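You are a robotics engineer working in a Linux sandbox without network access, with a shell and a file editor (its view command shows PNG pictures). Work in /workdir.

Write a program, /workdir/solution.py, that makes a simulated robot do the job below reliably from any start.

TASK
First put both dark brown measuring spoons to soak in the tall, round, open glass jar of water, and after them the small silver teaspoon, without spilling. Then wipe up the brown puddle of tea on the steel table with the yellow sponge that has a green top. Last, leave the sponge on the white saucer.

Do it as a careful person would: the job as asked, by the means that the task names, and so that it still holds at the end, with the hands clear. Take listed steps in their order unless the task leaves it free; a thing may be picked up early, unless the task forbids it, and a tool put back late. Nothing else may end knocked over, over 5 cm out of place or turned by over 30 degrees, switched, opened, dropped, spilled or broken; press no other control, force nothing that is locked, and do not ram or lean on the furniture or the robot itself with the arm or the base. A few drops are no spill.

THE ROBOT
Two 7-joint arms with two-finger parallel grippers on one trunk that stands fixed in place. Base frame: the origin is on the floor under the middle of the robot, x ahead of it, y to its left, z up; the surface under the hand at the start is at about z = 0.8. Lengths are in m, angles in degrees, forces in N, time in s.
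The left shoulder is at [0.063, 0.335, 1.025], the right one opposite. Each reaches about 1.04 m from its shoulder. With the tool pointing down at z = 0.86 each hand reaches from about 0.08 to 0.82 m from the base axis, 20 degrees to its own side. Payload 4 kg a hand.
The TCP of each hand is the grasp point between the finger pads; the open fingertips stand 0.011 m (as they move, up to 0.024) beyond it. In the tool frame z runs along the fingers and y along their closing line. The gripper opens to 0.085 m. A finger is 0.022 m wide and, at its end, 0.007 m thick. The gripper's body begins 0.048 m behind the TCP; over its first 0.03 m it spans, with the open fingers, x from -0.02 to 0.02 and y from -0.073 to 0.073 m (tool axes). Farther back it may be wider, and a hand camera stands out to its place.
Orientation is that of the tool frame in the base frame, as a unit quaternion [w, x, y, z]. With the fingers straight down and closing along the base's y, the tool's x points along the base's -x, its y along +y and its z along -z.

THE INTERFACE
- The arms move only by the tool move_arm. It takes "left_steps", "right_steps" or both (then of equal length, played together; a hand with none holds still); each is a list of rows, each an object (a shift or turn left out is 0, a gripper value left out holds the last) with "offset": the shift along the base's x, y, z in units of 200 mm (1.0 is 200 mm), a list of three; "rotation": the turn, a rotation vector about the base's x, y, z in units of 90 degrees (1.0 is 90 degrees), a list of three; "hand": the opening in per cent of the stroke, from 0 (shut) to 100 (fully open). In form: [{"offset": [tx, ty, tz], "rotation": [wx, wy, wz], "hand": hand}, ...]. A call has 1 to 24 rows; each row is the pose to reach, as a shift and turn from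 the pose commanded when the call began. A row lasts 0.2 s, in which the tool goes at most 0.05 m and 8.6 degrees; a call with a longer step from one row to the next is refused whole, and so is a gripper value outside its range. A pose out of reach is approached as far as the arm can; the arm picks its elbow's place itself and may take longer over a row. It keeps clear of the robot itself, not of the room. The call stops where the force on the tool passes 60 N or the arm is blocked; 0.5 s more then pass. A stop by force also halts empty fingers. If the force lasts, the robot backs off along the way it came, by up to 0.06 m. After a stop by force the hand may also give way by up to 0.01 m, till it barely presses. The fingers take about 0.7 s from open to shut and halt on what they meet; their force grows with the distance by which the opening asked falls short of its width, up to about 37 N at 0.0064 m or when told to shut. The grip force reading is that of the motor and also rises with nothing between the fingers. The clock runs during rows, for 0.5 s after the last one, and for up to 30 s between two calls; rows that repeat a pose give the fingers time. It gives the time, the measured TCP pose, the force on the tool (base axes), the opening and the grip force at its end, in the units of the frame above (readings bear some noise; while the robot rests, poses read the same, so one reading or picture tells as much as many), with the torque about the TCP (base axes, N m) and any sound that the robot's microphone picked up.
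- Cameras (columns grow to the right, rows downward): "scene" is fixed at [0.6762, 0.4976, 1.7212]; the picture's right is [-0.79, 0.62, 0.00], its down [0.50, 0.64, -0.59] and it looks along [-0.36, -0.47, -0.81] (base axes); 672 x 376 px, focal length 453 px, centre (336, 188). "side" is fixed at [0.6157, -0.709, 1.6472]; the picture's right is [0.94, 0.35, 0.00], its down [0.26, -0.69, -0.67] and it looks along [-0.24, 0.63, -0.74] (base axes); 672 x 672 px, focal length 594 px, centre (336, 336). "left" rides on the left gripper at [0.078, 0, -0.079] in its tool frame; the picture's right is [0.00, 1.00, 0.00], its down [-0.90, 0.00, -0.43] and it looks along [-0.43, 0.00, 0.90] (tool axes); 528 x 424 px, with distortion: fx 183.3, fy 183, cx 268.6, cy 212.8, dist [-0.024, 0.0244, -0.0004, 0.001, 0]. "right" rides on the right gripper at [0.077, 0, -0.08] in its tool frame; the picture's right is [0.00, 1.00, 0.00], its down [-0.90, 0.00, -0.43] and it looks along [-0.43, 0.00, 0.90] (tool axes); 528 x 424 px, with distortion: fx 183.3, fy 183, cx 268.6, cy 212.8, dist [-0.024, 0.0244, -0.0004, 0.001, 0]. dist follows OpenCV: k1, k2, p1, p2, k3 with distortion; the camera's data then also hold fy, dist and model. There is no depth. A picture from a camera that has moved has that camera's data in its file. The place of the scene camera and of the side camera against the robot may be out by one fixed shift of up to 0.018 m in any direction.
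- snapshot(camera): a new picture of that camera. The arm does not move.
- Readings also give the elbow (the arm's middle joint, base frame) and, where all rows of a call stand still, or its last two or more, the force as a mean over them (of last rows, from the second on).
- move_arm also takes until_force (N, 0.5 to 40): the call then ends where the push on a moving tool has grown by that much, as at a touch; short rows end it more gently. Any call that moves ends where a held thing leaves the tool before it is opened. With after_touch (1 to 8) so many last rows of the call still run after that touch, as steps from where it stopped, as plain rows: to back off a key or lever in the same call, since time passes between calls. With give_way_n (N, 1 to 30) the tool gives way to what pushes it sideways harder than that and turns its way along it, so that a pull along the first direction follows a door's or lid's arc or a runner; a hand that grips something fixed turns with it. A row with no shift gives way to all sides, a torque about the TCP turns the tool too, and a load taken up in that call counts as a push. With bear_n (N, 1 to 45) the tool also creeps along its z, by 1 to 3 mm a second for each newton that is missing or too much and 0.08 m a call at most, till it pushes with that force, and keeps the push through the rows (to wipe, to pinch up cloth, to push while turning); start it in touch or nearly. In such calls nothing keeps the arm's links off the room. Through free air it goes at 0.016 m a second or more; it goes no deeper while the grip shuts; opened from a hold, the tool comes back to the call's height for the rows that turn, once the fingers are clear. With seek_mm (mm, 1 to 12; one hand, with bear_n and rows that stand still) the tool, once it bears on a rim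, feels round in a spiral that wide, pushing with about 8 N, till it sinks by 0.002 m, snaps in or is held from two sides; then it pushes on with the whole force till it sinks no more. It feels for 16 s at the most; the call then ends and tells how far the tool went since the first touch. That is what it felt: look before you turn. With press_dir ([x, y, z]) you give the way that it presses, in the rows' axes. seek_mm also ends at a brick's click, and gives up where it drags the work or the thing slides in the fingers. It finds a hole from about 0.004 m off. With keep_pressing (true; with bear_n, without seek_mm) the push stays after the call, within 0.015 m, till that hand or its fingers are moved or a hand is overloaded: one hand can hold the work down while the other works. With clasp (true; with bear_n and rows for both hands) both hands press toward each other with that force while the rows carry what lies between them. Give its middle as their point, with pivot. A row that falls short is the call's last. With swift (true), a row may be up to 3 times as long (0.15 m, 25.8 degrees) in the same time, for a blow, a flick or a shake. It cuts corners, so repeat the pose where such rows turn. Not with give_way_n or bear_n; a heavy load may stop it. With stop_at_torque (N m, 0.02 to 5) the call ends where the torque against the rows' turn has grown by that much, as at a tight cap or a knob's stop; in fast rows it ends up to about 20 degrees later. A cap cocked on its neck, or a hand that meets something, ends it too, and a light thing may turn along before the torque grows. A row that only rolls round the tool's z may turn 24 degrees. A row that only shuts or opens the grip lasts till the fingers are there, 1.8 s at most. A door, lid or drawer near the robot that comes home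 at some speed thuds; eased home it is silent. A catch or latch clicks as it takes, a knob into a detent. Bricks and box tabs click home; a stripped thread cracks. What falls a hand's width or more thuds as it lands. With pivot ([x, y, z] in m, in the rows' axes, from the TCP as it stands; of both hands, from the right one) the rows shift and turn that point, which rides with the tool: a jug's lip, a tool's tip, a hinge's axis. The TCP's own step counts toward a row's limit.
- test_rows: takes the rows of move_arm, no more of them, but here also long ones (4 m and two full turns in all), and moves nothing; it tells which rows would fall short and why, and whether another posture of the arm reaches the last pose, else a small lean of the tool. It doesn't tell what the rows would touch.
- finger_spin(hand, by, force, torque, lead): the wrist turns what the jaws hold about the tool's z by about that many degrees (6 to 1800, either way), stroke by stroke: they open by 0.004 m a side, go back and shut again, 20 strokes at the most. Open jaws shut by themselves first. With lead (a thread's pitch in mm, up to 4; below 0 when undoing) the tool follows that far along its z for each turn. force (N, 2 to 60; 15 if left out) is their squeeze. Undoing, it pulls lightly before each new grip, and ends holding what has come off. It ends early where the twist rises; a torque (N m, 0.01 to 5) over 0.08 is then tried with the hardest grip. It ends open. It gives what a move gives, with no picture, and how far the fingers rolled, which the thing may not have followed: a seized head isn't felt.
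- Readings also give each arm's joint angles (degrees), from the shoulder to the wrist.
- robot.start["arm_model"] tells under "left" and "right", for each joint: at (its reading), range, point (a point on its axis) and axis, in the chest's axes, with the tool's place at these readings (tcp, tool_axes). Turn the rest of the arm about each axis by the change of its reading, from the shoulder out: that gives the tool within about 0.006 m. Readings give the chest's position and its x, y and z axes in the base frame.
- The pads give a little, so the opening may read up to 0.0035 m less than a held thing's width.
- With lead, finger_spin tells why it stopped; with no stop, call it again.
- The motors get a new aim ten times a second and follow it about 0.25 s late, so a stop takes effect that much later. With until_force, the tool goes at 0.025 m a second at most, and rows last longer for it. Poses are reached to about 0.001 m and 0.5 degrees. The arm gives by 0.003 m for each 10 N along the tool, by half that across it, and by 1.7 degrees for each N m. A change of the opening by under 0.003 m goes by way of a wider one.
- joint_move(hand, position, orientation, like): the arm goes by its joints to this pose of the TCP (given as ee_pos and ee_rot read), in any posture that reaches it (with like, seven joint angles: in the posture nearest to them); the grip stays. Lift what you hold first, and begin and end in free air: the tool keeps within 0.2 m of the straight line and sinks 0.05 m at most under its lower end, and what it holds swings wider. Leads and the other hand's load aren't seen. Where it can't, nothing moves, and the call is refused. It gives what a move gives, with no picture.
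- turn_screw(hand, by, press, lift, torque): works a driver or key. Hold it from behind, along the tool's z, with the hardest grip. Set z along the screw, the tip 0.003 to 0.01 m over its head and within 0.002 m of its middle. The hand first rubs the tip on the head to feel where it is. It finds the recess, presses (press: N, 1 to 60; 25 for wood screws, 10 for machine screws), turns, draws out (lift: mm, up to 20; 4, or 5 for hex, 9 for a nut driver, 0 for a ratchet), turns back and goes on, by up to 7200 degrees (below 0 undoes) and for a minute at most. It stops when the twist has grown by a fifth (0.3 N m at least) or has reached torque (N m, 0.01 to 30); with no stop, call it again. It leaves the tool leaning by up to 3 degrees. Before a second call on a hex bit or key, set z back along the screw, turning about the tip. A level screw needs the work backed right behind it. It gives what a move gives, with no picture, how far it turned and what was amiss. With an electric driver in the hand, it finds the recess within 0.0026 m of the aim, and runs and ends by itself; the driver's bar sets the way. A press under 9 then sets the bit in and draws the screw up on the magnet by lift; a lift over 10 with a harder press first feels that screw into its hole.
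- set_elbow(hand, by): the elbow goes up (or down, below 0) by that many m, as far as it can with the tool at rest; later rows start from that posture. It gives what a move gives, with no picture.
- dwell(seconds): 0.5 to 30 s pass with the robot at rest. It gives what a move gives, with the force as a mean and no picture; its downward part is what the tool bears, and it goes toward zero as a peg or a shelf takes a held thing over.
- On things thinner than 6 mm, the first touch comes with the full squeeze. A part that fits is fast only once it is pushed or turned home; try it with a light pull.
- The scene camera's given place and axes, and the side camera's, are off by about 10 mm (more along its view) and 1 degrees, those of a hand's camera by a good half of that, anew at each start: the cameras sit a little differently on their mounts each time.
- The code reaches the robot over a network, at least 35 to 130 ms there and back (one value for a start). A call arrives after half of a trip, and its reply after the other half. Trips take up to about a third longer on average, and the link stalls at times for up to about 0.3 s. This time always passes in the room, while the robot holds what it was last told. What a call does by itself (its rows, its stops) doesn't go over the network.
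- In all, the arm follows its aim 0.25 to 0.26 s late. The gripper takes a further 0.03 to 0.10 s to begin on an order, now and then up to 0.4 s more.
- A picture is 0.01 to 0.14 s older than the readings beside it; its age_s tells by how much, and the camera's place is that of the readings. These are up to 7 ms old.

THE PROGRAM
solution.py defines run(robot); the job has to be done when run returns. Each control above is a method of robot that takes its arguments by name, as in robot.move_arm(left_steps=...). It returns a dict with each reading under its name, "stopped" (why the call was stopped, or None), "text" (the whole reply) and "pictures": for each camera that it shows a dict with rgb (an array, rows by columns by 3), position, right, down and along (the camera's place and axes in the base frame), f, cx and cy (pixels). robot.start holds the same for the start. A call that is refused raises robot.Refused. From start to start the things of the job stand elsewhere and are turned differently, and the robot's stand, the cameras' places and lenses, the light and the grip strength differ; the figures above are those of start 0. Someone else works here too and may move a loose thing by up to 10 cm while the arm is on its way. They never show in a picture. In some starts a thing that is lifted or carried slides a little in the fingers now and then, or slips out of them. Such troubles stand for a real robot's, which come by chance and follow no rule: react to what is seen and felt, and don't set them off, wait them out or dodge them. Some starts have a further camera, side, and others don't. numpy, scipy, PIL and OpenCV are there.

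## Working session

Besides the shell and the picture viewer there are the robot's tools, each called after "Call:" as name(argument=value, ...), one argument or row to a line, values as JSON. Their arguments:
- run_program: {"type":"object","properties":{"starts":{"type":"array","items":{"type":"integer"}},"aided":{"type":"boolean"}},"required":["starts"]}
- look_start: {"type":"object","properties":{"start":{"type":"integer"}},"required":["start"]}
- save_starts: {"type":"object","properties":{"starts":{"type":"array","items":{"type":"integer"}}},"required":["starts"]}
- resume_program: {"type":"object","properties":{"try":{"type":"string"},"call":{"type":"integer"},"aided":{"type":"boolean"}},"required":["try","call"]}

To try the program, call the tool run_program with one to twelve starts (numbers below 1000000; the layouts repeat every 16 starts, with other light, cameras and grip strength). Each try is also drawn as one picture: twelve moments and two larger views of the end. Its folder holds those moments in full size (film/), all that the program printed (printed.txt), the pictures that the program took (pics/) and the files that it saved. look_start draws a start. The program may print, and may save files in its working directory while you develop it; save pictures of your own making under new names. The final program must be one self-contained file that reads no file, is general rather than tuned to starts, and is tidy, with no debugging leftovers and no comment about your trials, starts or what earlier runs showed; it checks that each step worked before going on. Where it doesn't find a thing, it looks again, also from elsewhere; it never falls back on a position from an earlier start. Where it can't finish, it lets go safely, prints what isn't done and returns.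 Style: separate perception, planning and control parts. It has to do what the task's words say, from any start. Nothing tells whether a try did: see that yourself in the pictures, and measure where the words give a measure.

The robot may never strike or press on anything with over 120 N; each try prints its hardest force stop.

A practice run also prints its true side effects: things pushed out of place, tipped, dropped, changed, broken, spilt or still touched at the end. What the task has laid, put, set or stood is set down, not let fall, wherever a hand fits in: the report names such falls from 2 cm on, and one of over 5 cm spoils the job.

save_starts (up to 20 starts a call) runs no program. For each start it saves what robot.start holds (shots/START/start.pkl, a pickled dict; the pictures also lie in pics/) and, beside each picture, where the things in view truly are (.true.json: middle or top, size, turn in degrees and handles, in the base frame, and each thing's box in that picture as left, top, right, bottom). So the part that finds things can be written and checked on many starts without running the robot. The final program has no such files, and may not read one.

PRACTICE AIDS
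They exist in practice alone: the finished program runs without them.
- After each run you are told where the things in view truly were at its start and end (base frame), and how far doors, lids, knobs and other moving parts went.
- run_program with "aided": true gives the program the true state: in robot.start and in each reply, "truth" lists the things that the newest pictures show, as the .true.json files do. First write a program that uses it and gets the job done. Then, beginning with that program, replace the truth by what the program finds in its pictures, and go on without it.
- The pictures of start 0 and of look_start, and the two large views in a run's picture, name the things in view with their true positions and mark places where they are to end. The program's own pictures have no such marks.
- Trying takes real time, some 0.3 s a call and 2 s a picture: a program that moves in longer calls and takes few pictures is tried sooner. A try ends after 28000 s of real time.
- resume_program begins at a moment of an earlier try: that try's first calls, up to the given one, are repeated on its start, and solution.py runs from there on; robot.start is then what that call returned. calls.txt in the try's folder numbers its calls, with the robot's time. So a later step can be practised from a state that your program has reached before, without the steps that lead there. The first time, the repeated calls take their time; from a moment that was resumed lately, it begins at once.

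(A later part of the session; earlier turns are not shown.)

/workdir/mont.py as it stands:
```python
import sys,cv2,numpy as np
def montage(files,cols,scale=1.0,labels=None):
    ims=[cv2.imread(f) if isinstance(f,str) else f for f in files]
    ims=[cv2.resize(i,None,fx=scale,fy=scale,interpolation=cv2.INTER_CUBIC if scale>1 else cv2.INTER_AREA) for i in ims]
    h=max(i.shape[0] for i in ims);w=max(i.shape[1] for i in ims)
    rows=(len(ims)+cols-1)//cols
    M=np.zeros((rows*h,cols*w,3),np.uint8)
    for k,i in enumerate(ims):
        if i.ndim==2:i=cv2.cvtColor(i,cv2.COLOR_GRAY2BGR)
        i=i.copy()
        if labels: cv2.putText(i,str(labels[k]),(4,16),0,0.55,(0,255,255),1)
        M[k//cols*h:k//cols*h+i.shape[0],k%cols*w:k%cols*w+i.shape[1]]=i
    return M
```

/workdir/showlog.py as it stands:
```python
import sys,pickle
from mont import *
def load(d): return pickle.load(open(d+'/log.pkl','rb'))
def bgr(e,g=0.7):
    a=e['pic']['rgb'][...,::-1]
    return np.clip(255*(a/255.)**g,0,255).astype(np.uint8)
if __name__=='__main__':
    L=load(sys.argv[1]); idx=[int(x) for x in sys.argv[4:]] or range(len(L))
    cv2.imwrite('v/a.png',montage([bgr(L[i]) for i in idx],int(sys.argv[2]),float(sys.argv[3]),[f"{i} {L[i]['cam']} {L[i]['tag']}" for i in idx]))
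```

```bash
cd /workdir; grep -v truth runs/009_start0/dbg.txt | sed -n '25,175p' | cut -c1-190
```

```text
    locate [[0.903, [ 0.3686 0.1274 -0.3426]], [0.896, [0.3715 0.1983 0.3569]]] (3.4s)
    find_spoons [measuring spoon[ 0.3686  0.1274 -0.3426], measuring spoon[0.3715 0.1983 0.3569]] (3.5s)
    locate [[0.679, [ 0.3211 0.2957 62.6005]]] (3.0s)
    find_spoons [teaspoon[ 0.3211  0.2957 62.6005]] (3.1s)
    find_puddle (728, 2) mean [ 0.5889 -0.1278] (0.9s)
    53.5 pick_spoon     l 11   p[0.3059, 0.1598, 0.9602] q[48, 5, 14, 119, -2, 57, -63] F[-0.8, -0.6, 0.2] w0.0852 g0.1  
  pic 11 left pick_spoon
    locate [[0.896, [ 0.3724 0.1991 -0.0418]], [0.821, [ 0.3698 0.1283 -0.9331]]] (0.4s)
    find_spoons [measuring spoon[ 0.3724  0.1991 -0.0418], measuring spoon[ 0.3698  0.1283 -0.9331]] (0.4s)
    spoon_grasp Grasp(pose=array([ 0.2904, 0.1992, 0.8225, 179.9582, 0. , 0. ]), opening=np.float64(0.036293478260869566)) (0.0s)
    56.0 straddle       l  7   p[0.2903, 0.1989, 0.8623] q[38, 13, 11, 134, -4, 34, -24] F[-0.3, -0.3, -0.4] w0.0361 g0.1  
    58.4 straddle       l  9 U p[0.2907, 0.1996, 0.8285] q[37, 19, 9, 137, -7, 25, -21] F[-0.1, -0.2, -0.2] w0.0361 g0.0  
    60.5 straddle       l 13 U p[0.2903, 0.2, 0.8229] q[36, 20, 9, 137, -8, 24, -21] F[-1.1, 0.6, 1.4] w0.0361 g0.0 stopped in row 8 (left hand): the force on the tool changed by as much as 
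  pic 12 left straddle
    still_there True (0.1s)
    61.8 pinch          l  3   p[0.2906, 0.1995, 0.8245] q[36, 19, 9, 137, -7, 24, -21] F[-0.2, 0.1, 0.2] w0.0361 g0.0  
    63.0 pinch          l  1   p[0.2906, 0.1995, 0.8245] q[36, 19, 9, 137, -7, 24, -21] F[0.3, 0.3, 0.4] w0.0204 g36.9  
    64.8 pinch          l  6   p[0.2906, 0.1994, 0.8744] q[38, 11, 11, 133, -4, 36, -25] F[-0.2, -0.3, -0.4] w0.0204 g37.0  
    plan_dip Dip(release=array([ 0.6908, 0.169 , 0.9804, 320. , 75.8774, 0. ]), spot=array([-0.0224, 0.0122]), bowl_z=np.float64(0.8273908641866666)) (0.4s)
    69.4 dip_spoon      l 17   p[0.4263, 0.1893, 1.1168] q[22, 21, 26, 75, -27, 105, -46] F[-0.6, -0.3, -0.7] w0.0204 g37.2  
    73.4 dip_spoon      l 17   p[0.69, 0.17, 1.1875] q[17, 19, 29, 103, -104, 54, -64] F[-0.3, 0.9, 0.1] w0.0204 g36.8  
    74.6 dip_spoon      l  3   p[0.6919, 0.1682, 1.1884] q[17, 19, 29, 103, -104, 54, -64] F[0.3, -0.6, -0.2] w0.0204 g36.5  
    77.7 dip_spoon      r 12   p[0.588, -0.0179, 1.1052] q[46, 37, 29, 47, -12, 88, -24] F[0.7, -0.5, -0.2] w0.0852 g0.1  
  pic 13 right jar_has_moved
    still_there True (0.1s)
  pic 14 left dip_spoon
    find_hold hold bowl[0.1554 0.0006 0.012 ] end[-0.0154  0.0001  0.0199] ang 92.6 (1.3s)
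    plan_dip Dip(release=array([ 0.6971, 0.1695, 0.978 , 320. , 72.6471, 0. ]), spot=array([-0.0153, 0.0129]), bowl_z=np.float64(0.8261401847838573)) (0.4s)
    80.8 dip_spoon      l  3   p[0.6985, 0.169, 1.1878] q[18, 20, 30, 100, -99, 51, -70] F[-0.1, -0.6, 0.5] w0.0204 g36.7  
    82.0 dip_spoon      l  3   p[0.6968, 0.1694, 1.1862] q[18, 19, 30, 100, -99, 51, -70] F[0.2, -0.2, 0.1] w0.0204 g36.8  
    83.2 dip_spoon      r  3   p[0.5883, -0.0183, 1.1052] q[46, 37, 29, 47, -12, 88, -24] F[0.0, -0.3, -0.9] w0.0852 g0.1  
  pic 15 right jar_has_moved
    still_there True (0.1s)
  pic 16 left dip_spoon
    find_hold hold bowl[0.1553 0.0005 0.0111] end[-0.0153  0.0001  0.0201] ang 93.0 (1.6s)
    88.8 dip_spoon      l 16 U p[0.6965, 0.1685, 1.1169] q[17, 25, 30, 107, -110, 55, -56] F[0.1, 0.0, -0.8] w0.0204 g36.4  
    92.6 dip_spoon      l 16 U p[0.6964, 0.1685, 1.0465] q[16, 33, 28, 112, -119, 61, -44] F[-0.4, -0.5, -0.5] w0.0204 g36.6  
    96.4 dip_spoon      l 16 U p[0.6969, 0.1684, 0.9776] q[15, 42, 27, 114, -126, 68, -34] F[0.0, 0.3, -0.4] w0.0204 g36.8  
  pic 17 right jar_has_moved
    still_there True (0.1s)
    97.6 dip_spoon      l  1   p[0.697, 0.1683, 0.9779] q[15, 42, 27, 114, -126, 68, -34] F[-0.6, 0.5, -0.1] w0.0298 g0.2  
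    99.8 dip_spoon      l  8   p[0.6959, 0.1685, 1.0592] q[16, 31, 28, 111, -117, 60, -45] F[-0.1, -0.2, 0.2] w0.0298 g0.1  
   103.2 park           r 14   p[0.3571, -0.4025, 1.1199] q[28, -3, 40, 95, 2, 87, 12] F[-0.4, -0.7, 0.1] w0.0852 g0.0  
   106.7 look_into_jar  l 14   p[0.6545, 0.1949, 1.0838] q[17, 47, 39, 33, -41, 107, -82] F[0.4, -0.2, 1.0] w0.0298 g0.1  
   110.0 look_into_jar  l 14   p[0.6181, 0.2177, 1.09] q[24, 39, 33, 46, -20, 99, -1] F[-0.1, -0.2, 0.2] w0.0298 g0.0  
  pic 18 left look_into_jar
   111.7 look_into_jar  l  5   p[0.5984, 0.1394, 1.0894] q[31, 39, 32, 45, -20, 99, -10] F[0.7, 0.2, 0.6] w0.0298 g0.1  
  pic 19 left look_into_jar
    locate [[0.695, [0.6864 0.1801 0.1833]]] (0.3s)
    find_jar [0.6864 0.1801] (0.3s)
    find_standing [[[-0.005 0.003 0.84 ] [ 0.032 -0.032 1.0022]]] (2.0s)
   117.2 pick_spoon     l 12   p[0.3025, 0.1653, 0.9604] q[55, 4, 23, 120, -2, 56, -2] F[0.2, -0.3, -0.3] w0.0298 g0.0  
  pic 20 left pick_spoon
    locate [[0.896, [ 0.3693 0.1277 -0.5765]]] (0.3s)
    find_spoons [measuring spoon[ 0.3693  0.1277 -0.5765]] (0.4s)
    spoon_grasp Grasp(pose=array([ 0.2873, 0.1285, 0.8225, 179.4235, 0. , 0. ]), opening=np.float64(0.036293478260869566)) (0.0s)
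   119.4 straddle       l  6   p[0.2858, 0.1278, 0.8622] q[63, 17, 26, 129, -12, 36, -28] F[-0.6, 0.3, -1.1] w0.0364 g0.1  
   120.6 straddle       l  3   p[0.2884, 0.1287, 0.8617] q[63, 18, 26, 129, -12, 36, -27] F[1.0, 0.7, 0.2] w0.0364 g0.0  
   123.1 straddle       l 10 U p[0.288, 0.1287, 0.8273] q[59, 22, 22, 131, -17, 29, -23] F[0.4, -0.7, 0.5] w0.0364 g0.2  
   125.3 straddle       l 13 U p[0.2876, 0.1288, 0.8229] q[59, 23, 22, 131, -18, 28, -22] F[-0.7, 0.6, 0.7] w0.0364 g0.1 stopped in row 8 (left hand): the force on the tool changed by as muc
  pic 21 left straddle
    still_there True (0.1s)
   126.6 pinch          l  3   p[0.2886, 0.128, 0.8246] q[59, 23, 22, 131, -17, 28, -22] F[-0.2, 0.5, -0.1] w0.0364 g0.1  
   127.8 pinch          l  1   p[0.2886, 0.128, 0.8245] q[59, 23, 22, 131, -17, 28, -22] F[-0.7, -0.2, -0.4] w0.0206 g36.7  
   129.6 pinch          l  6   p[0.2889, 0.128, 0.8751] q[63, 16, 26, 127, -10, 39, -29] F[-0.6, 0.4, 0.0] w0.0206 g36.6  
    plan_dip Dip(release=array([ 0.6764, 0.1573, 1.004 , 270. , 87.8774, 0. ]), spot=array([-0.01, -0.02]), bowl_z=np.float64(0.8470043533607282)) (0.4s)
   133.5 dip_spoon      l 12   p[0.4673, 0.1367, 1.0657] q[19, 36, 30, 72, -47, 110, -43] F[-0.7, -0.6, 0.1] w0.0206 g37.0  
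   136.5 dip_spoon      l 12   p[0.6769, 0.1581, 1.1942] q[-11, 51, 5, 54, -88, 104, -74] F[0.4, -0.2, 0.7] w0.0206 g37.1  
   137.7 dip_spoon      l  3   p[0.6768, 0.1565, 1.1912] q[-10, 51, 5, 55, -88, 104, -73] F[0.1, 0.6, -0.1] w0.0206 g36.7  
   141.0 dip_spoon      r 13   p[0.5898, -0.0343, 1.1051] q[42, 34, 25, 51, -12, 85, -7] F[0.3, 0.0, 0.1] w0.0852 g0.1  
  pic 22 right jar_has_moved
    still_there True (0.1s)
  pic 23 left dip_spoon
    find_hold hold bowl[ 0.1547 -0.0006  0.0058] end[-0.0156  0.0001  0.0202] ang 94.8 (1.2s)
    plan_dip Dip(release=array([ 0.6769, 0.1573, 1.002 , 270. , 86.8243, 0. ]), spot=array([-0.01, -0.02]), bowl_z=np.float64(0.847287468860033)) (0.7s)
   144.4 dip_spoon      l  3   p[0.6772, 0.1573, 1.188] q[-10, 51, 5, 54, -87, 103, -73] F[-0.6, 0.2, -0.2] w0.0206 g36.6  
   145.6 dip_spoon      l  3   p[0.6772, 0.1561, 1.19] q[-10, 51, 5, 54, -87, 103, -74] F[0.5, 0.1, -0.5] w0.0206 g36.1  
   146.8 dip_spoon      r  3   p[0.5901, -0.0343, 1.1051] q[42, 34, 25, 51, -12, 85, -7] F[-0.2, 0.3, 0.8] w0.0852 g0.0  
  pic 24 right jar_has_moved
    still_there True (0.1s)
  pic 25 left dip_spoon
    find_hold hold bowl[ 0.1547 -0.0005  0.0054] end[-0.0156  0.0001  0.02  ] ang 94.9 (1.8s)
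   152.5 dip_spoon      l 15 U p[0.6768, 0.1558, 1.1273] q[-10, 54, 7, 59, -87, 103, -65] F[0.3, 0.2, 0.2] w0.0206 g36.6  
   156.1 dip_spoon      l 15 U p[0.6765, 0.156, 1.0651] q[-10, 59, 6, 62, -85, 102, -58] F[0.3, 0.2, -0.1] w0.0206 g37.1  
   159.7 dip_spoon      l 15 U p[0.677, 0.1559, 1.0015] q[-9, 64, 7, 63, -85, 102, -52] F[-0.3, -0.7, -1.0] w0.0206 g37.2  
  pic 26 right jar_has_moved
    still_there True (0.1s)
   160.9 dip_spoon      l  1   p[0.677, 0.1559, 1.0018] q[-9, 64, 7, 63, -85, 102, -52] F[1.0, -0.1, -0.1] w0.0298 g0.0  
   163.1 dip_spoon      l  8   p[0.6761, 0.156, 1.0824] q[-9, 57, 7, 62, -86, 103, -60] F[-0.5, 1.0, 0.5] w0.0298 g0.0  
   166.4 park           r 13   p[0.3563, -0.4033, 1.1203] q[21, -3, 34, 95, 1, 87, 28] F[1.0, 0.9, -0.2] w0.0852 g0.0  
   170.0 look_into_jar  l 15   p[0.6434, 0.1915, 1.0903] q[24, 45, 38, 34, -28, 106, -93] F[0.0, 0.1, -0.1] w0.0298 g0.0  
   173.6 look_into_jar  l 15   p[0.6189, 0.2175, 1.09] q[20, 39, 24, 45, -15, 99, -3] F[-0.1, -0.7, 0.6] w0.0298 g0.1  
  pic 27 left look_into_jar
   175.3 look_into_jar  l  5   p[0.5995, 0.1409, 1.0902] q[28, 39, 23, 44, -15, 100, -12] F[-1.0, 0.3, 1.0] w0.0298 g0.1  
  pic 28 left look_into_jar
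    locate [[0.541, [0.6864 0.1803 2.4461]]] (0.3s)
    find_jar [0.6864 0.1803] (0.3s)
    find_standing [[[-0.021 0.011 0.84 ] [ 0.036 -0.024 0.9963]], [[-0.005 -0.029 0.824 ] [ 0.02 -0.028 0.9921]]] (2.0s)
   181.7 pick_spoon     l 17   p[0.3018, 0.2205, 0.9597] q[51, 0, 27, 124, 0, 56, -98] F[-0.1, 0.5, -0.3] w0.0298 g0.1  
  pic 29 left pick_spoon
    locate [[0.796, [ 0.3221 0.2947 62.4525]]] (0.4s)
    find_spoons [teaspoon[ 0.3221  0.2947 62.4525]] (0.4s)
    spoon_grasp Grasp(pose=array([ 0.3156, 0.2823, 0.8235, 242.4525, 0. , 0. ]), opening=np.float64(0.023933333333333334)) (0.0s)
   183.9 straddle       l  5   p[0.3171, 0.2817, 0.8624] q[32, 13, 25, 135, -10, 34, -61] F[0.6, -0.2, 0.3] w0.0246 g0.0  
   185.1 straddle       l  3   p[0.3138, 0.2808, 0.8651] q[32, 12, 26, 136, -10, 34, -62] F[-0.5, -0.1, -0.4] w0.0246 g0.2  
   187.6 straddle       l 10 U p[0.3136, 0.2815, 0.8301] q[28, 18, 22, 138, -16, 26, -55] F[-0.4, -0.5, -0.7] w0.0246 g0.0  
   190.1 straddle       l 13 U p[0.3138, 0.2813, 0.8239] q[27, 19, 21, 139, -17, 24, -54] F[0.5, -0.6, 1.6] w0.0246 g0.1 stopped in row 9 (left hand): the force on the tool changed by as muc
  pic 30 left straddle
    still_there True (0.1s)
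   191.4 pinch          l  3   p[0.3136, 0.2816, 0.8251] q[27, 19, 21, 139, -17, 24, -54] F[-0.3, 0.6, -1.2] w0.0246 g0.1  
   192.4 pinch          l  1   p[0.3136, 0.2816, 0.825] q[27, 19, 21, 139, -17, 24, -54] F[-1.0, -0.3, -0.1] w0.0072 g36.3  
   194.2 pinch          l  6   p[0.3128, 0.2819, 0.8758] q[33, 10, 26, 135, -8, 36, -64] F[-0.3, -0.2, -0.2] w0.0072 g36.7  
    plan_dip Dip(release=array([ 0.7007, 0.2009, 0.9874, 330. , 72.9357, 0. ]), spot=array([0.0125, 0.0217]), bowl_z=np.float64(0.9242867758562185)) (0.7s)
   198.3 dip_spoon      l 14   p[0.4812, 0.2476, 1.0631] q[8, 22, 29, 88, -41, 91, -56] F[0.2, 0.2, -0.6] w0.0072 g36.9  
   201.7 dip_spoon      l 14   p[0.7001, 0.2007, 1.0987] q[17, 24, 26, 113, -122, 48, -46] F[-0.8, -0.6, -0.8] w0.0072 g36.6  
   204.9 dip_spoon      r 13   p[0.5895, -0.0349, 1.1059] q[40, 34, 20, 51, -9, 85, -8] F[0.4, 0.1, -0.8] w0.0852 g0.0  
  pic 31 right jar_has_moved
    still_there True (0.1s)
  pic 32 left dip_spoon
    find_hold hold bowl[0.0607 0.0008 0.0192] end[-0.0564 -0.0035  0.0203] ang 90.5 (1.1s)
   209.6 dip_spoon      l 14 U p[0.7008, 0.2014, 1.0424] q[16, 31, 26, 117, -130, 55, -37] F[-0.5, 1.1, -0.3] w0.0072 g37.4  
   213.0 dip_spoon      l 14 U p[0.7014, 0.2019, 0.9874] q[15, 38, 25, 119, -136, 62, -30] F[0.1, 0.4, 0.0] w0.0072 g36.7  
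  pic 33 right jar_has_moved
    still_there True (0.1s)
   214.1 dip_spoon      l  1   p[0.7014, 0.2019, 0.9874] q[15, 38, 25, 119, -136, 62, -30] F[1.2, -0.3, -0.4] w0.0169 g0.1  
   216.3 dip_spoon      l  8   p[0.7004, 0.202, 1.0678] q[16, 28, 26, 115, -127, 52, -41] F[0.6, -0.5, 0.6] w0.0169 g0.1  
   219.7 park           r 13   p[0.3566, -0.4035, 1.1203] q[18, -2, 30, 95, 1, 87, 28] F[0.2, 0.1, 0.3] w0.0852 g0.0  
   223.4 look_into_jar  l 15   p[0.6581, 0.2111, 1.0859] q[15, 46, 34, 35, -36, 104, -86] F[0.8, -0.3, 0.2] w0.0169 g0.1  
   227.0 look_into_jar  l 15   p[0.6198, 0.2199, 1.0895] q[21, 38, 25, 45, -16, 98, -3] F[0.3, -0.7, 0.1] w0.0169 g0.0  
  pic 34 left look_into_jar
   228.7 look_into_jar  l  5   p[0.6011, 0.1418, 1.0908] q[28, 39, 24, 44, -15, 99, -11] F[-0.4, -0.2, 0.7] w0.0169 g0.0  
  pic 35 left look_into_jar
    locate [[0.512, [ 0.6861 0.1802 -0.8721]]] (0.2s)
    find_jar [0.6861 0.1802] (0.2s)
    find_standing [[[-0.029 0.015 0.84 ] [ 0.04 -0.024 0.9904]], [[-0.013 -0.025 0.824 ] [ 0.024 -0.02 0.9898]]] (2.2s)
    find_standing [[[0.027 0.007 0.843 ] [0.016 0.012 0.9594]]] (1.4s)
   235.4 park           l 11   p[0.3624, 0.4014, 1.1183] q[20, -2, 32, 95, 1, 86, 13] F[0.2, -0.2, 0.4] w0.0169 g0.0  
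   238.4 pick_sponge    r 12   p[0.2182, -0.1399, 0.9597] q[38, -2, -12, 126, 0, 56, -50] F[0.7, 0.7, -0.1] w0.0852 g0.1  
  pic 36 right pick_sponge
    locate [[0.602, [ 0.2988 -0.1376 81.4342]]] (0.3s)
    locate [[0.888, [ 0.298 -0.1382 81.1823]]] (0.3s)
    find_sponge Sponge(middle=array([ 0.298 , -0.1382]), angle=np.float64(81.18234024588992), bottom_z=0.81) (0.6s)
    sponge_grasp Grasp(pose=array([ 0.298 , -0.1382, 0.828 , -278.8177, 0. , 0. ]), opening=0.085) (0.0s)
   243.0 pick_sponge    r 16   p[0.2949, -0.1414, 0.8728] q[40, 15, 2, 127, -1, 38, -136] F[-0.4, 0.4, 0.0] w0.0852 g0.0  
  pic 37 right pick_sponge
    still_there True (0.1s)
   246.2 pick_sponge    r 12 U p[0.2946, -0.1419, 0.8289] q[40, 22, 2, 130, -1, 28, -135] F[1.2, 0.4, 0.0] w0.0852 g0.0  
   247.5 pick_sponge    r  1   p[0.2952, -0.1416, 0.8304] q[40, 21, 2, 130, -1, 28, -136] F[-0.3, 0.0, 3.7] w0.0487 g5.9  
   249.1 pick_sponge    r  5   p[0.2944, -0.1411, 0.8684] q[40, 16, 2, 128, -1, 37, -136] F[0.6, 1.0, -0.9] w0.0487 g5.3  
  pic 38 right check_sponge_held
    sponge_in_fingers True (0.0s)
```

```bash
cd /workdir; grep -v truth runs/009_start0/dbg.txt | sed -n '176,225p' | cut -c1-190; for s in 0 1 4 7; do echo == $s; grep -v truth runs/009_start$s/dbg.txt | grep -B4 -A2 'fell short' | cut -c1-190; done
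```

```text
    wiping_strokes [[ 0.6379 -0.0921 0.828 -225. 0. 0. ] [ 0.5571 -0.1729 0.828 -225. 0. 0. ] [ 0.5371 -0.1529 0.828 -225. 0. 0. ] [ 0.6179 -0.0721 0.828 -225. 0. 0. ]] (0.9s)
   253.7 wipe_up        r 15   p[0.6349, -0.0963, 0.8612] q[19, 52, -7, 60, 6, 68, -71] F[-0.1, -0.2, 0.1] w0.0487 g5.2  
   257.0 wipe_up        r 16 U p[0.6349, -0.0946, 0.8327] q[20, 54, -6, 62, 6, 65, -71] F[0.2, -0.6, 1.6] w0.0487 g5.6 stopped in row 14 (right hand): the force on the tool changed by as muc
   260.6 wipe_up        r 15 B p[0.5468, -0.1641, 0.8278] q[15, 41, -7, 90, 6, 49, -68] F[1.7, -1.8, 5.6] w0.0493 g7.0  
   264.1 wipe_up        r 15 B p[0.617, -0.0743, 0.8277] q[22, 53, -5, 65, 5, 63, -72] F[-1.8, -2.6, 5.7] w0.0493 g6.7  
   265.9 wipe_up        r  6   p[0.6166, -0.0723, 0.8749] q[22, 50, -6, 62, 4, 69, -72] F[-1.1, -0.1, 0.4] w0.0489 g5.2  
  pic 39 right check_sponge_held
    sponge_in_fingers True (0.0s)
   267.8 wipe_up        r  6   p[0.5524, -0.0532, 0.9574] q[26, 39, -6, 67, 4, 74, -77] F[0.6, 0.4, -0.6] w0.0489 g4.9  
  pic 40 right wipe_up
   269.3 wipe_up        r  4   p[0.5137, -0.0937, 0.9584] q[24, 32, -6, 80, 3, 68, -75] F[-0.2, -0.3, 0.1] w0.0489 g5.5  
  pic 41 right wipe_up
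    find_tea_left (471, 2) mean [ 0.5427 -0.0673] (0.0s)
    wiping_strokes [[ 0.6268 0.0151 0.828 -225. 0. 0. ] [ 0.4572 -0.1544 0.828 -225. 0. 0. ]] (1.5s)
   273.3 wipe_up        r  9   p[0.6267, 0.0159, 0.8609] q[30, 59, -4, 45, 3, 76, -78] F[0.8, -0.6, 0.4] w0.0489 g5.2  
   276.4 wipe_up        r 16 U p[0.626, 0.0145, 0.8327] q[30, 60, -4, 48, 3, 72, -78] F[0.5, 0.6, 1.8] w0.0489 g5.8 stopped in row 13 (right hand): the force on the tool changed by as much a
   279.8 wipe_up        r 14 B p[0.5422, -0.069, 0.8278] q[26, 44, -4, 82, 3, 53, -76] F[1.4, 1.8, 5.8] w0.0489 g6.0  
   283.1 wipe_up        r 14 B p[0.4586, -0.1538, 0.8277] q[21, 33, -4, 106, 3, 40, -72] F[0.7, 2.9, 5.5] w0.0492 g6.4  
   284.9 wipe_up        r  6   p[0.4577, -0.1545, 0.875] q[21, 29, -4, 103, 3, 48, -71] F[0.9, -0.1, -0.5] w0.0486 g5.3  
  pic 42 right check_sponge_held
    sponge_in_fingers True (0.0s)
   287.3 wipe_up        r  8   p[0.554, -0.0524, 0.9562] q[27, 39, -3, 67, 2, 74, -76] F[0.0, -0.3, -0.2] w0.0486 g5.0  
  pic 43 right wipe_up
   288.8 wipe_up        r  4   p[0.5124, -0.0935, 0.9579] q[25, 31, -4, 81, 2, 68, -74] F[0.2, -0.2, -0.6] w0.0486 g5.3  
  pic 44 right wipe_up
    find_tea_left (461, 2) mean [ 0.5438 -0.0665] (0.0s)
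    wiping_strokes [[ 0.628 0.0164 0.828 -225. 0. 0. ] [ 0.4572 -0.1544 0.828 -225. 0. 0. ]] (1.2s)
   292.4 wipe_up        r  9   p[0.628, 0.0174, 0.8601] q[31, 59, -2, 44, 2, 77, -77] F[-0.2, 0.3, -0.2] w0.0486 g5.7  
   295.6 wipe_up        r 16 U p[0.6276, 0.0163, 0.8326] q[31, 60, -2, 47, 2, 73, -77] F[-0.1, -1.0, 1.1] w0.0486 g5.6 stopped in row 13 (right hand): the force on the tool changed by as muc
   299.2 wipe_up        r 15 B p[0.5429, -0.0681, 0.8277] q[27, 45, -2, 82, 2, 53, -74] F[1.2, 1.4, 5.9] w0.0492 g6.5  
   302.8 wipe_up        r 15 B p[0.4576, -0.1532, 0.8276] q[22, 33, -2, 106, 2, 40, -70] F[2.0, 2.0, 5.7] w0.0492 g6.3  
   304.5 wipe_up        r  6   p[0.4559, -0.1546, 0.8754] q[22, 28, -2, 103, 1, 48, -70] F[0.3, 0.4, 0.2] w0.0487 g5.3  
  pic 45 right check_sponge_held
    sponge_in_fingers True (0.0s)
   306.8 wipe_up        r  8   p[0.553, -0.0518, 0.9571] q[28, 39, -2, 66, 1, 75, -75] F[0.2, 0.5, -0.9] w0.0487 g4.7  
  pic 46 right wipe_up
   308.3 wipe_up        r  4   p[0.5136, -0.0934, 0.9576] q[26, 32, -2, 80, 1, 68, -73] F[0.5, 0.1, 0.0] w0.0487 g5.2  
  pic 47 right wipe_up
    find_tea_left (463, 2) mean [ 0.5421 -0.0672] (0.0s)
    wiping_strokes [[ 0.6261 0.0157 0.828 -225. 0. 0. ] [ 0.4566 -0.1538 0.828 -225. 0. 0. ]] (1.0s)
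   311.8 wipe_up        r  9   p[0.6261, 0.0144, 0.8595] q[31, 59, 0, 45, 0, 76, -76] F[0.6, -0.4, 0.3] w0.0487 g5.0  
   315.0 wipe_up        r 16 U p[0.6265, 0.0161, 0.8322] q[31, 60, 0, 47, 0, 73, -76] F[-0.2, 0.4, 0.9] w0.0487 g5.4 stopped in row 13 (right hand): the force on the tool changed by as much 
   318.6 wipe_up        r 15 B p[0.5425, -0.0689, 0.8278] q[28, 44, 0, 82, 0, 53, -74] F[1.5, 1.5, 5.7] w0.0492 g6.7  
   322.2 wipe_up        r 15 B p[0.458, -0.1532, 0.8273] q[24, 33, 0, 107, 1, 40, -70] F[2.0, 2.4, 7.5] w0.048 g7.1  
   323.9 wipe_up        r  6   p[0.4573, -0.1543, 0.874] q[24, 28, 0, 104, 0, 48, -69] F[0.4, -1.0, 0.2] w0.0476 g5.5  
  pic 48 right check_sponge_held
    sponge_in_fingers True (0.0s)
   326.2 wipe_up        r  8   p[0.5527, -0.0545, 0.957] q[29, 38, 0, 68, 0, 74, -74] F[-0.3, -0.3, -0.2] w0.0476 g5.7  
  pic 49 right wipe_up
   327.7 wipe_up        r  4   p[0.5144, -0.0946, 0.9571] q[28, 31, 0, 81, 0, 68, -72] F[-0.1, 0.3, -1.1] w0.0476 g5.0  
== 0
   658.9 park           r 10   p[0.3597, -0.4013, 1.1198] q[46, -4, 57, 95, 3, 87, 40] F[-0.6, 0.0, 0.6] w0.0852 g0.0  
   661.0 sweep          l  7   p[0.5596, 0.4221, 1.1052] q[141, -34, 128, 61, 26, 96, 24] F[-0.2, -0.2, -0.7] w0.0851 g0.1  
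  pic 100 left sweep
   664.6 sweep          l 12   p[0.5791, 0.1276, 1.1052] q[175, -52, 95, 47, 58, 112, -78] F[-0.7, 0.2, 0.3] w0.0851 g0.1  
SETBACK the left arm did not arrive: the arm fell short
   667.5 park           l 11   p[0.3594, 0.3979, 1.1216] q[101, -40, 61, 95, 35, 104, -68] F[-0.2, 0.5, -0.6] w0.0851 g0.1  
   671.1 sweep          r 15   p[0.4509, -0.2202, 1.1198] q[48, 14, 44, 80, -10, 90, 115] F[-0.3, 0.6, -0.4] w0.0852 g0.1  
== 1
  1048.3 park           r 10   p[0.3593, -0.4009, 1.119] q[65, -8, 70, 95, 8, 87, 35] F[0.8, -0.5, 0.0] w0.0851 g0.0  
  1050.3 sweep          l  7   p[0.5604, 0.4189, 1.1082] q[141, -35, 123, 60, 29, 98, 22] F[1.1, -0.9, -0.3] w0.0852 g0.0  
  pic 137 left sweep
  1053.7 sweep          l 12   p[0.5773, 0.1284, 1.1073] q[175, -51, 95, 47, 57, 112, -78] F[1.0, -0.9, -0.6] w0.0852 g0.0  
SETBACK the left arm did not arrive: the arm fell short
  1056.6 park           l 11   p[0.3601, 0.4011, 1.1216] q[101, -40, 61, 95, 35, 104, -67] F[0.3, -0.5, -0.3] w0.0852 g0.0  
== 4
   438.4 dip_spoon      l  1   p[0.6291, 0.0598, 0.9907] q[141, -70, 108, 89, -14, 36, -94] F[-0.6, -0.3, 0.5] w0.0167 g0.1  
   440.6 dip_spoon      l  8   p[0.6291, 0.0589, 1.0702] q[141, -62, 106, 86, -16, 42, -100] F[0.7, -0.1, 0.5] w0.0167 g0.1  
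   443.3 park           r 10   p[0.3573, -0.3966, 1.1168] q[105, 5, 127, 96, -4, 87, 7] F[-0.8, 0.4, 0.3] w0.0852 g0.2  
   446.7 look_into_jar  l 12   p[0.5854, 0.0736, 1.084] q[175, -58, 96, 39, 43, 108, -110] F[0.6, -0.4, 0.2] w0.0167 g0.2  
SETBACK the left arm did not arrive: the arm fell short
   447.8 clear_hands    l  5   p[0.5857, 0.0748, 1.0888] q[175, -57, 98, 39, 41, 107, -109] F[-0.1, -0.1, 0.8] w0.0167 g0.1  
SETBACK the left arm did not arrive: the arm fell short
   450.8 park           l 12   p[0.3603, 0.4018, 1.1197] q[101, -40, 62, 95, 35, 104, -102] F[0.1, 0.9, -0.1] w0.0167 g0.0  
   454.0 sweep          r 12   p[0.4038, -0.3086, 1.1168] q[120, -7, 112, 91, 6, 87, 44] F[-0.5, -0.6, -0.2] w0.0852 g0.1  
== 7
   211.7 park           r 10   p[0.3596, -0.4005, 1.1215] q[90, -29, 67, 96, 27, 95, 8] F[0.3, 0.1, -0.3] w0.0853 g0.2  
   214.1 sweep          l  8   p[0.5601, 0.4197, 1.1084] q[136, -44, 100, 60, 44, 105, 12] F[-0.2, 0.1, -0.9] w0.085 g0.1  
  pic 34 left sweep
   217.4 sweep          l 12   p[0.5772, 0.129, 1.1092] q[176, -51, 95, 46, 57, 112, -77] F[0.5, 0.6, 0.6] w0.085 g0.0  
SETBACK the left arm did not arrive: the arm fell short
   220.2 park           l 11   p[0.3605, 0.3991, 1.1204] q[103, -41, 60, 95, 36, 105, -69] F[0.3, 0.0, 0.2] w0.085 g0.0  
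   223.9 sweep          r 15   p[0.4491, -0.2195, 1.1213] q[145, -40, 80, 80, 40, 104, 64] F[0.9, -0.4, -0.2] w0.0853 g0.1  
```

```bash
cd /workdir; python showlog.py runs/009_start0 3 1.0 38 39 40 41 42 43 
```

```text
(no output)
```

View /workdir/v/a.png

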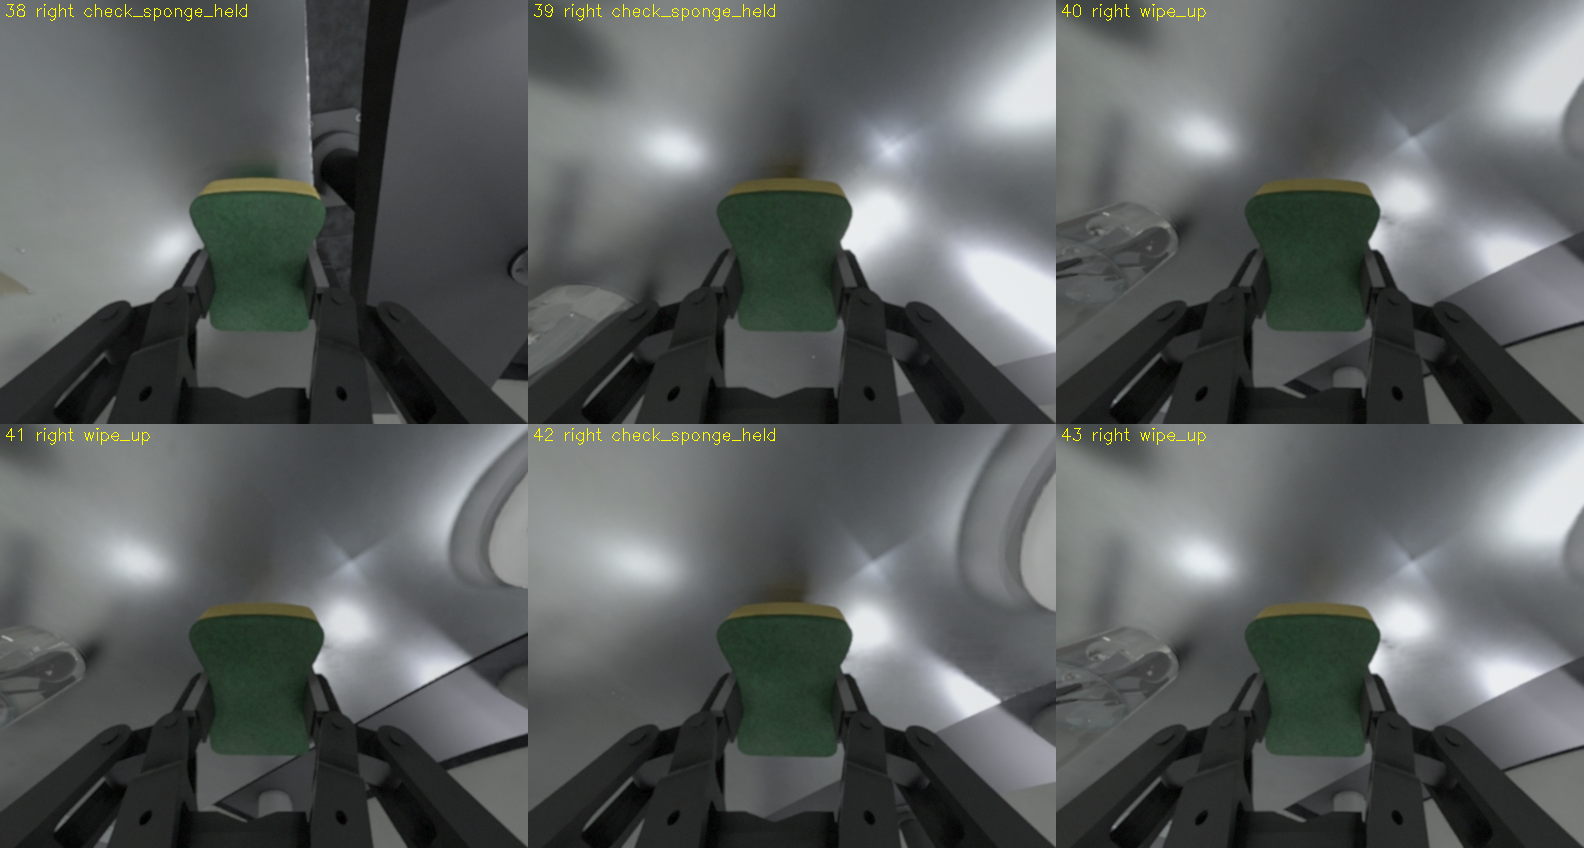

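```bash
cd /workdir; grep -v truth runs/009_start7/dbg.txt | grep -v 'locate\|pic ' | cut -c1-175 | sed -n '1,75p'
```

```text
     2.9 sweep          r 11   p[0.4495, -0.2204, 1.1194] q[23, 12, 9, 79, -2, 89, 106] F[0.0, 1.1, 0.3] w0.0853 g0.0  
     7.5 sweep          r 19   p[0.5796, -0.0994, 1.1003] q[42, 30, 30, 59, -12, 84, -16] F[0.4, 0.4, -0.7] w0.0853 g0.1  
    10.2 sweep          r 10   p[0.3992, -0.3604, 1.1002] q[29, 3, 37, 94, -2, 83, 8] F[-0.1, -0.1, -0.3] w0.0853 g0.0  
    13.4 sweep          l 11   p[0.4499, 0.2499, 1.1198] q[20, 12, 10, 80, -2, 89, 111] F[0.2, 0.2, -0.6] w0.0851 g0.0  
    18.0 sweep          l 19   p[0.5993, 0.2204, 1.0995] q[30, 27, 32, 65, -14, 82, -1] F[0.1, -0.5, 0.1] w0.0851 g0.1  
    20.6 sweep          l  9   p[0.3588, 0.1194, 1.0996] q[58, 7, 27, 90, -3, 84, -31] F[0.4, -0.1, -0.5] w0.0851 g0.1  
    23.4 sweep          l 10   p[0.3801, 0.4202, 1.1006] q[29, 2, 47, 95, -2, 84, 19] F[0.6, -0.8, 0.0] w0.0851 g0.0  
    find_landmarks [[outline, [0.472 0.1491 0.1972]], [outline, [ 0.4696 0.0778 -0.989 ]], [outline, [ 0.5182 -0.4345 2.5176]]] (4.9s)
    find_jar [0.8047 0.201 ] (1.7s)
    find_saucer [ 0.5216 -0.4348] (1.8s)
    find_sponge Sponge(middle=array([ 0.4323, -0.1526]), angle=np.float64(47.39109613792075), bottom_z=0.8) (4.1s)
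    find_spoons [measuring spoon[ 0.472   0.1488 -0.4423], measuring spoon[ 0.4689  0.0777 -0.6605]] (3.4s)
    find_spoons [teaspoon[  0.4584   0.3173 134.8806]] (3.1s)
    find_puddle (715, 2) mean [ 0.69   -0.1771] (0.9s)
    52.8 pick_spoon     l 10   p[0.4053, 0.187, 0.96] q[49, 16, 34, 108, -10, 60, 19] F[0.2, 0.6, -0.6] w0.0851 g0.0  
    find_spoons [measuring spoon[0.4721 0.1486 0.0668]] (0.8s)
    spoon_grasp Grasp(pose=array([ 0.3901, 0.1485, 0.8225, 180.0668, 0. , 0. ]), opening=np.float64(0.036293478260869566)) (0.0s)
    55.8 straddle       l  7   p[0.3905, 0.1486, 0.8621] q[55, 27, 36, 116, -22, 44, -5] F[0.1, -0.8, 0.2] w0.0365 g0.1  
    58.3 straddle       l  9 U p[0.3899, 0.1488, 0.8276] q[52, 30, 32, 118, -26, 38, -2] F[0.3, 0.4, -0.4] w0.0365 g0.1  
    60.6 straddle       l 13 U p[0.3901, 0.1484, 0.8228] q[52, 31, 32, 118, -27, 38, -2] F[0.0, -0.5, 0.4] w0.0365 g0.0 stopped in row 9 (left hand): the force on the tool cha
    still_there True (0.2s)
    62.2 pinch          l  3   p[0.3899, 0.1484, 0.824] q[52, 31, 32, 118, -27, 38, -2] F[0.7, -0.5, 1.0] w0.0365 g0.2  
    63.4 pinch          l  1   p[0.3899, 0.1483, 0.8242] q[52, 31, 32, 118, -27, 38, -2] F[0.6, -0.8, 0.5] w0.0203 g38.0  
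    65.2 pinch          l  6   p[0.3898, 0.1489, 0.8742] q[56, 25, 36, 115, -20, 46, -8] F[0.1, -0.5, -0.5] w0.0 g16.5  
SETBACK the left arm did not arrive: what it held slipped out
    66.2 clear_hands    l  5   p[0.3891, 0.1495, 0.8741] q[56, 25, 36, 115, -20, 46, -8] F[0.1, -0.3, 0.7] w0.0 g30.4 stopped in row 2 (left hand): the held thing left the too
SETBACK the left arm did not arrive: stopped in row 2 (left hand): the held thing left the tool; the commanded pose is now the measured one
    69.2 park           l 12   p[0.3598, 0.3999, 1.1201] q[42, -4, 52, 95, 3, 87, 10] F[-0.1, 0.2, 0.5] w0.0 g30.5  
    71.3 sweep          r  7   p[0.5496, -0.3601, 1.1099] q[14, 26, 32, 64, -14, 93, 44] F[0.6, 0.1, 0.0] w0.0853 g0.1  
    74.5 sweep          r 12   p[0.559, -0.019, 1.1103] q[44, 44, 42, 32, -30, 109, -61] F[-0.2, 0.3, 0.2] w0.0853 g0.1  
    77.6 sweep          r 12   p[0.3393, -0.121, 1.0993] q[65, 4, 31, 92, -2, 83, -4] F[0.2, -0.5, -0.5] w0.0853 g0.1  
    80.4 park           r 10   p[0.3586, -0.3998, 1.1209] q[48, -5, 58, 95, 4, 87, 39] F[-0.4, -0.2, 0.2] w0.0853 g0.0  
    82.8 sweep          l  8   p[0.5612, 0.4196, 1.1102] q[14, 32, 49, 60, -24, 98, 57] F[0.0, 0.3, -1.3] w0.0852 g0.1  
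    86.0 sweep          l 12   p[0.5801, 0.0801, 1.1096] q[43, 45, 60, 38, -40, 110, -48] F[0.1, 0.7, -0.1] w0.0852 g0.0  
    88.6 sweep          l  9   p[0.4401, 0.1794, 1.0991] q[73, 29, 86, 83, -29, 94, -80] F[-0.2, 0.1, 0.4] w0.0852 g0.1  
    93.2 sweep          l 19   p[0.3202, 0.2798, 1.1001] q[98, -24, 58, 104, 20, 89, -12] F[1.2, -0.1, -0.3] w0.0852 g0.2  
    95.2 park           l  6   p[0.3603, 0.4002, 1.1198] q[96, -34, 66, 95, 31, 99, 1] F[-0.4, -0.2, 0.0] w0.0852 g0.0  
    find_jar [0.805 0.2003] (1.6s)
    find_saucer [ 0.5201 -0.4357] (1.9s)
    find_sponge Sponge(middle=array([ 0.4334, -0.1536]), angle=np.float64(46.93029601295038), bottom_z=0.8) (3.7s)
    find_spoons [measuring spoon[  0.4582   0.1341 353.9164], measuring spoon[ 0.469   0.0789 -1.0601]] (6.0s)
    find_spoons [teaspoon[  0.4593   0.3157 136.4875]] (2.6s)
   114.6 pick_spoon     l 15   p[0.3907, 0.0954, 0.9599] q[170, -28, 119, 103, 27, 66, -90] F[0.1, -0.6, -0.1] w0.0852 g0.1  
    find_spoons [measuring spoon[  0.4585   0.1343 353.846 ], measuring spoon[ 0.4691  0.0784 -0.6215]] (0.6s)
    spoon_grasp Grasp(pose=array([ 0.3769, 0.1431, 0.8225, 173.846 , 0. , 0. ]), opening=np.float64(0.036293478260869566)) (0.0s)
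   117.3 straddle       l  7   p[0.3767, 0.1426, 0.8623] q[164, -38, 116, 118, 44, 52, -67] F[-0.3, -0.1, 0.2] w0.036 g0.1  
   119.8 straddle       l  9 U p[0.377, 0.1431, 0.8275] q[168, -41, 121, 120, 50, 48, -71] F[-0.1, -0.1, 0.2] w0.036 g0.1  
   122.1 straddle       l 13 U p[0.3775, 0.1429, 0.823] q[168, -42, 122, 121, 51, 47, -72] F[-0.2, 0.7, 0.8] w0.036 g0.0 stopped in row 9 (left hand): the force on the tool ch
    still_there True (0.1s)
   123.6 pinch          l  3   p[0.3778, 0.1427, 0.8238] q[168, -42, 122, 121, 51, 47, -72] F[-0.7, -0.4, 0.2] w0.0362 g0.0  
   124.6 pinch          l  1   p[0.3778, 0.1426, 0.8239] q[168, -42, 122, 121, 51, 47, -72] F[-0.1, -0.2, 1.0] w0.0202 g38.0  
   126.4 pinch          l  6   p[0.3777, 0.1434, 0.8738] q[163, -37, 114, 117, 43, 54, -66] F[-0.3, -0.3, 0.1] w0.0202 g38.3  
    plan_dip Dip(release=array([ 0.8098, 0.1898, 0.9804, 320. , 75.8774, 0. ]), spot=array([-0.0224, 0.0122]), bowl_z=np.float64(0.8273908641866666)) (0.5s)
   130.8 dip_spoon      l 18   p[0.4735, 0.1539, 1.0794] q[161, -29, 114, 79, 26, 88, -79] F[0.8, 0.7, -1.2] w0.0 g28.7 stopped in row 16 (left hand): the held thing left the 
SETBACK the left arm did not arrive: what it held slipped out
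   132.4 clear_hands    l  5   p[0.473, 0.1536, 1.1206] q[163, -28, 114, 72, 26, 95, -78] F[0.0, 0.1, -0.6] w0.0 g27.9  
   135.1 park           l  9   p[0.3596, 0.3996, 1.12] q[79, -16, 73, 95, 16, 90, -41] F[1.2, 0.3, 0.3] w0.0 g28.3  
   138.8 sweep          r 15   p[0.449, -0.2193, 1.1206] q[49, 14, 45, 80, -11, 90, 116] F[0.6, 0.2, -0.3] w0.0853 g0.1  
   143.4 sweep          r 19   p[0.5798, -0.0997, 1.1018] q[57, 39, 69, 60, -36, 91, -1] F[0.5, 0.1, 0.3] w0.0853 g0.1  
   146.2 sweep          r 10   p[0.3986, -0.3602, 1.1008] q[69, 9, 88, 95, -10, 84, 19] F[0.0, 0.6, 0.9] w0.0853 g0.1  
   149.6 sweep          l 13   p[0.4043, 0.3249, 1.1199] q[116, -31, 76, 90, 30, 97, 6] F[-0.6, -0.3, -0.8] w0.0853 g0.2  
   152.8 sweep          l 13   p[0.4502, 0.2502, 1.1204] q[140, -41, 78, 81, 41, 105, 66] F[-0.5, 0.0, 0.1] w0.0853 g0.1  
   157.6 sweep          l 19   p[0.5994, 0.22, 1.1] q[160, -35, 119, 66, 36, 87, -33] F[0.3, 0.0, 0.0] w0.0853 g0.1  
   160.2 sweep          l  9   p[0.36, 0.1204, 1.0998] q[156, -14, 109, 90, 14, 85, -48] F[-0.2, 0.3, 0.1] w0.0853 g0.0  
   163.1 sweep          l 10   p[0.379, 0.4211, 1.1001] q[107, -2, 124, 95, 2, 83, 17] F[-0.1, 0.3, 0.5] w0.0853 g0.0  
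    find_jar [0.8051 0.2004] (1.8s)
    find_saucer [ 0.5213 -0.4359] (1.8s)
    find_sponge Sponge(middle=array([ 0.4322, -0.1526]), angle=np.float64(46.82837426801652), bottom_z=0.8) (3.9s)
    find_spoons [measuring spoon[ 0.4656  0.162  -1.1748], measuring spoon[ 0.4695  0.0782 -0.4658]] (7.1s)
    find_spoons [teaspoon[  0.4597   0.3172 135.0035]] (2.8s)
   183.2 pick_spoon     l 10   p[0.3976, 0.2001, 0.9605] q[150, -21, 117, 110, 22, 61, -12] F[0.9, -1.1, -0.4] w0.0853 g0.0  
    find_spoons [measuring spoon[ 0.4664  0.1612 -0.6062]] (0.9s)
    spoon_grasp Grasp(pose=array([ 0.3845, 0.162 , 0.8225, 179.3938, 0. , 0. ]), opening=np.float64(0.036293478260869566)) (0.0s)
   186.1 straddle       l  6   p[0.3841, 0.1627, 0.8622] q[169, -30, 131, 118, 32, 46, -57] F[0.7, 0.2, 1.0] w0.0365 g0.1  
   188.6 straddle       l  9 U p[0.3842, 0.1615, 0.828] q[169, -37, 130, 120, 42, 43, -66] F[1.1, 0.5, -0.5] w0.0365 g0.1  
```

```bash
cd /workdir; grep -n 'truth' runs/009_start7/dbg.txt | cut -c1-220 | head -30; python showlog.py runs/009_start7 3 1.0 11 12 20 21 29 30
```

```text
32:    truth [('measu', [0.473, 0.149, 0.803], 0.0, 6), ('glass', [0.805, 0.2, 0.882], 140.0, 0), ('measu', [0.47, 0.078, 0.803], 0.0, 6), ('teasp', [0.458, 0.314, 0.807], 134.0, 0), ('spong', [0.432, -0.153, 0.816], Non
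41:    truth [('measu', [0.473, 0.149, 0.803], 0.0, 6), ('glass', [0.805, 0.2, 0.882], 140.0, 0), ('measu', [0.47, 0.078, 0.803], 0.0, 6), ('teasp', [0.458, 0.314, 0.807], 134.0, 0), ('spong', [0.432, -0.153, 0.816], Non
80:    truth [('measu', [0.459, 0.134, 0.803], -6.0, 6), ('glass', [0.805, 0.2, 0.882], 140.0, 0), ('measu', [0.47, 0.078, 0.803], 0.0, 6), ('teasp', [0.458, 0.314, 0.807], 134.0, 0), ('spong', [0.432, -0.153, 0.816], No
88:    truth [('measu', [0.459, 0.134, 0.803], -6.0, 6), ('glass', [0.805, 0.2, 0.882], 140.0, 0), ('measu', [0.47, 0.078, 0.803], 0.0, 6), ('teasp', [0.458, 0.314, 0.807], 134.0, 0), ('spong', [0.432, -0.153, 0.816], No
127:    truth [('measu', [0.466, 0.161, 0.803], -1.0, 6), ('glass', [0.805, 0.2, 0.882], 140.0, 0), ('measu', [0.47, 0.078, 0.803], 0.0, 6), ('teasp', [0.458, 0.314, 0.807], 134.0, 0), ('spong', [0.432, -0.153, 0.816], N
136:    truth [('measu', [0.466, 0.161, 0.803], -1.0, 6), ('glass', [0.805, 0.2, 0.882], 140.0, 0), ('measu', [0.47, 0.078, 0.803], 0.0, 6), ('teasp', [0.458, 0.314, 0.807], 134.0, 0), ('spong', [0.432, -0.153, 0.816], N
185:    truth [('measu', [0.465, 0.162, 0.803], 1.0, 6), ('glass', [0.805, 0.2, 0.882], 140.0, 0), ('measu', [0.47, 0.078, 0.803], 0.0, 6), ('teasp', [0.458, 0.314, 0.807], 134.0, 0), ('spong', [0.432, -0.153, 0.816], No
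194:    truth [('measu', [0.465, 0.162, 0.803], 1.0, 6), ('glass', [0.805, 0.2, 0.882], 140.0, 0), ('measu', [0.47, 0.078, 0.803], 0.0, 6), ('teasp', [0.458, 0.314, 0.807], 134.0, 0), ('spong', [0.432, -0.153, 0.816], No
```

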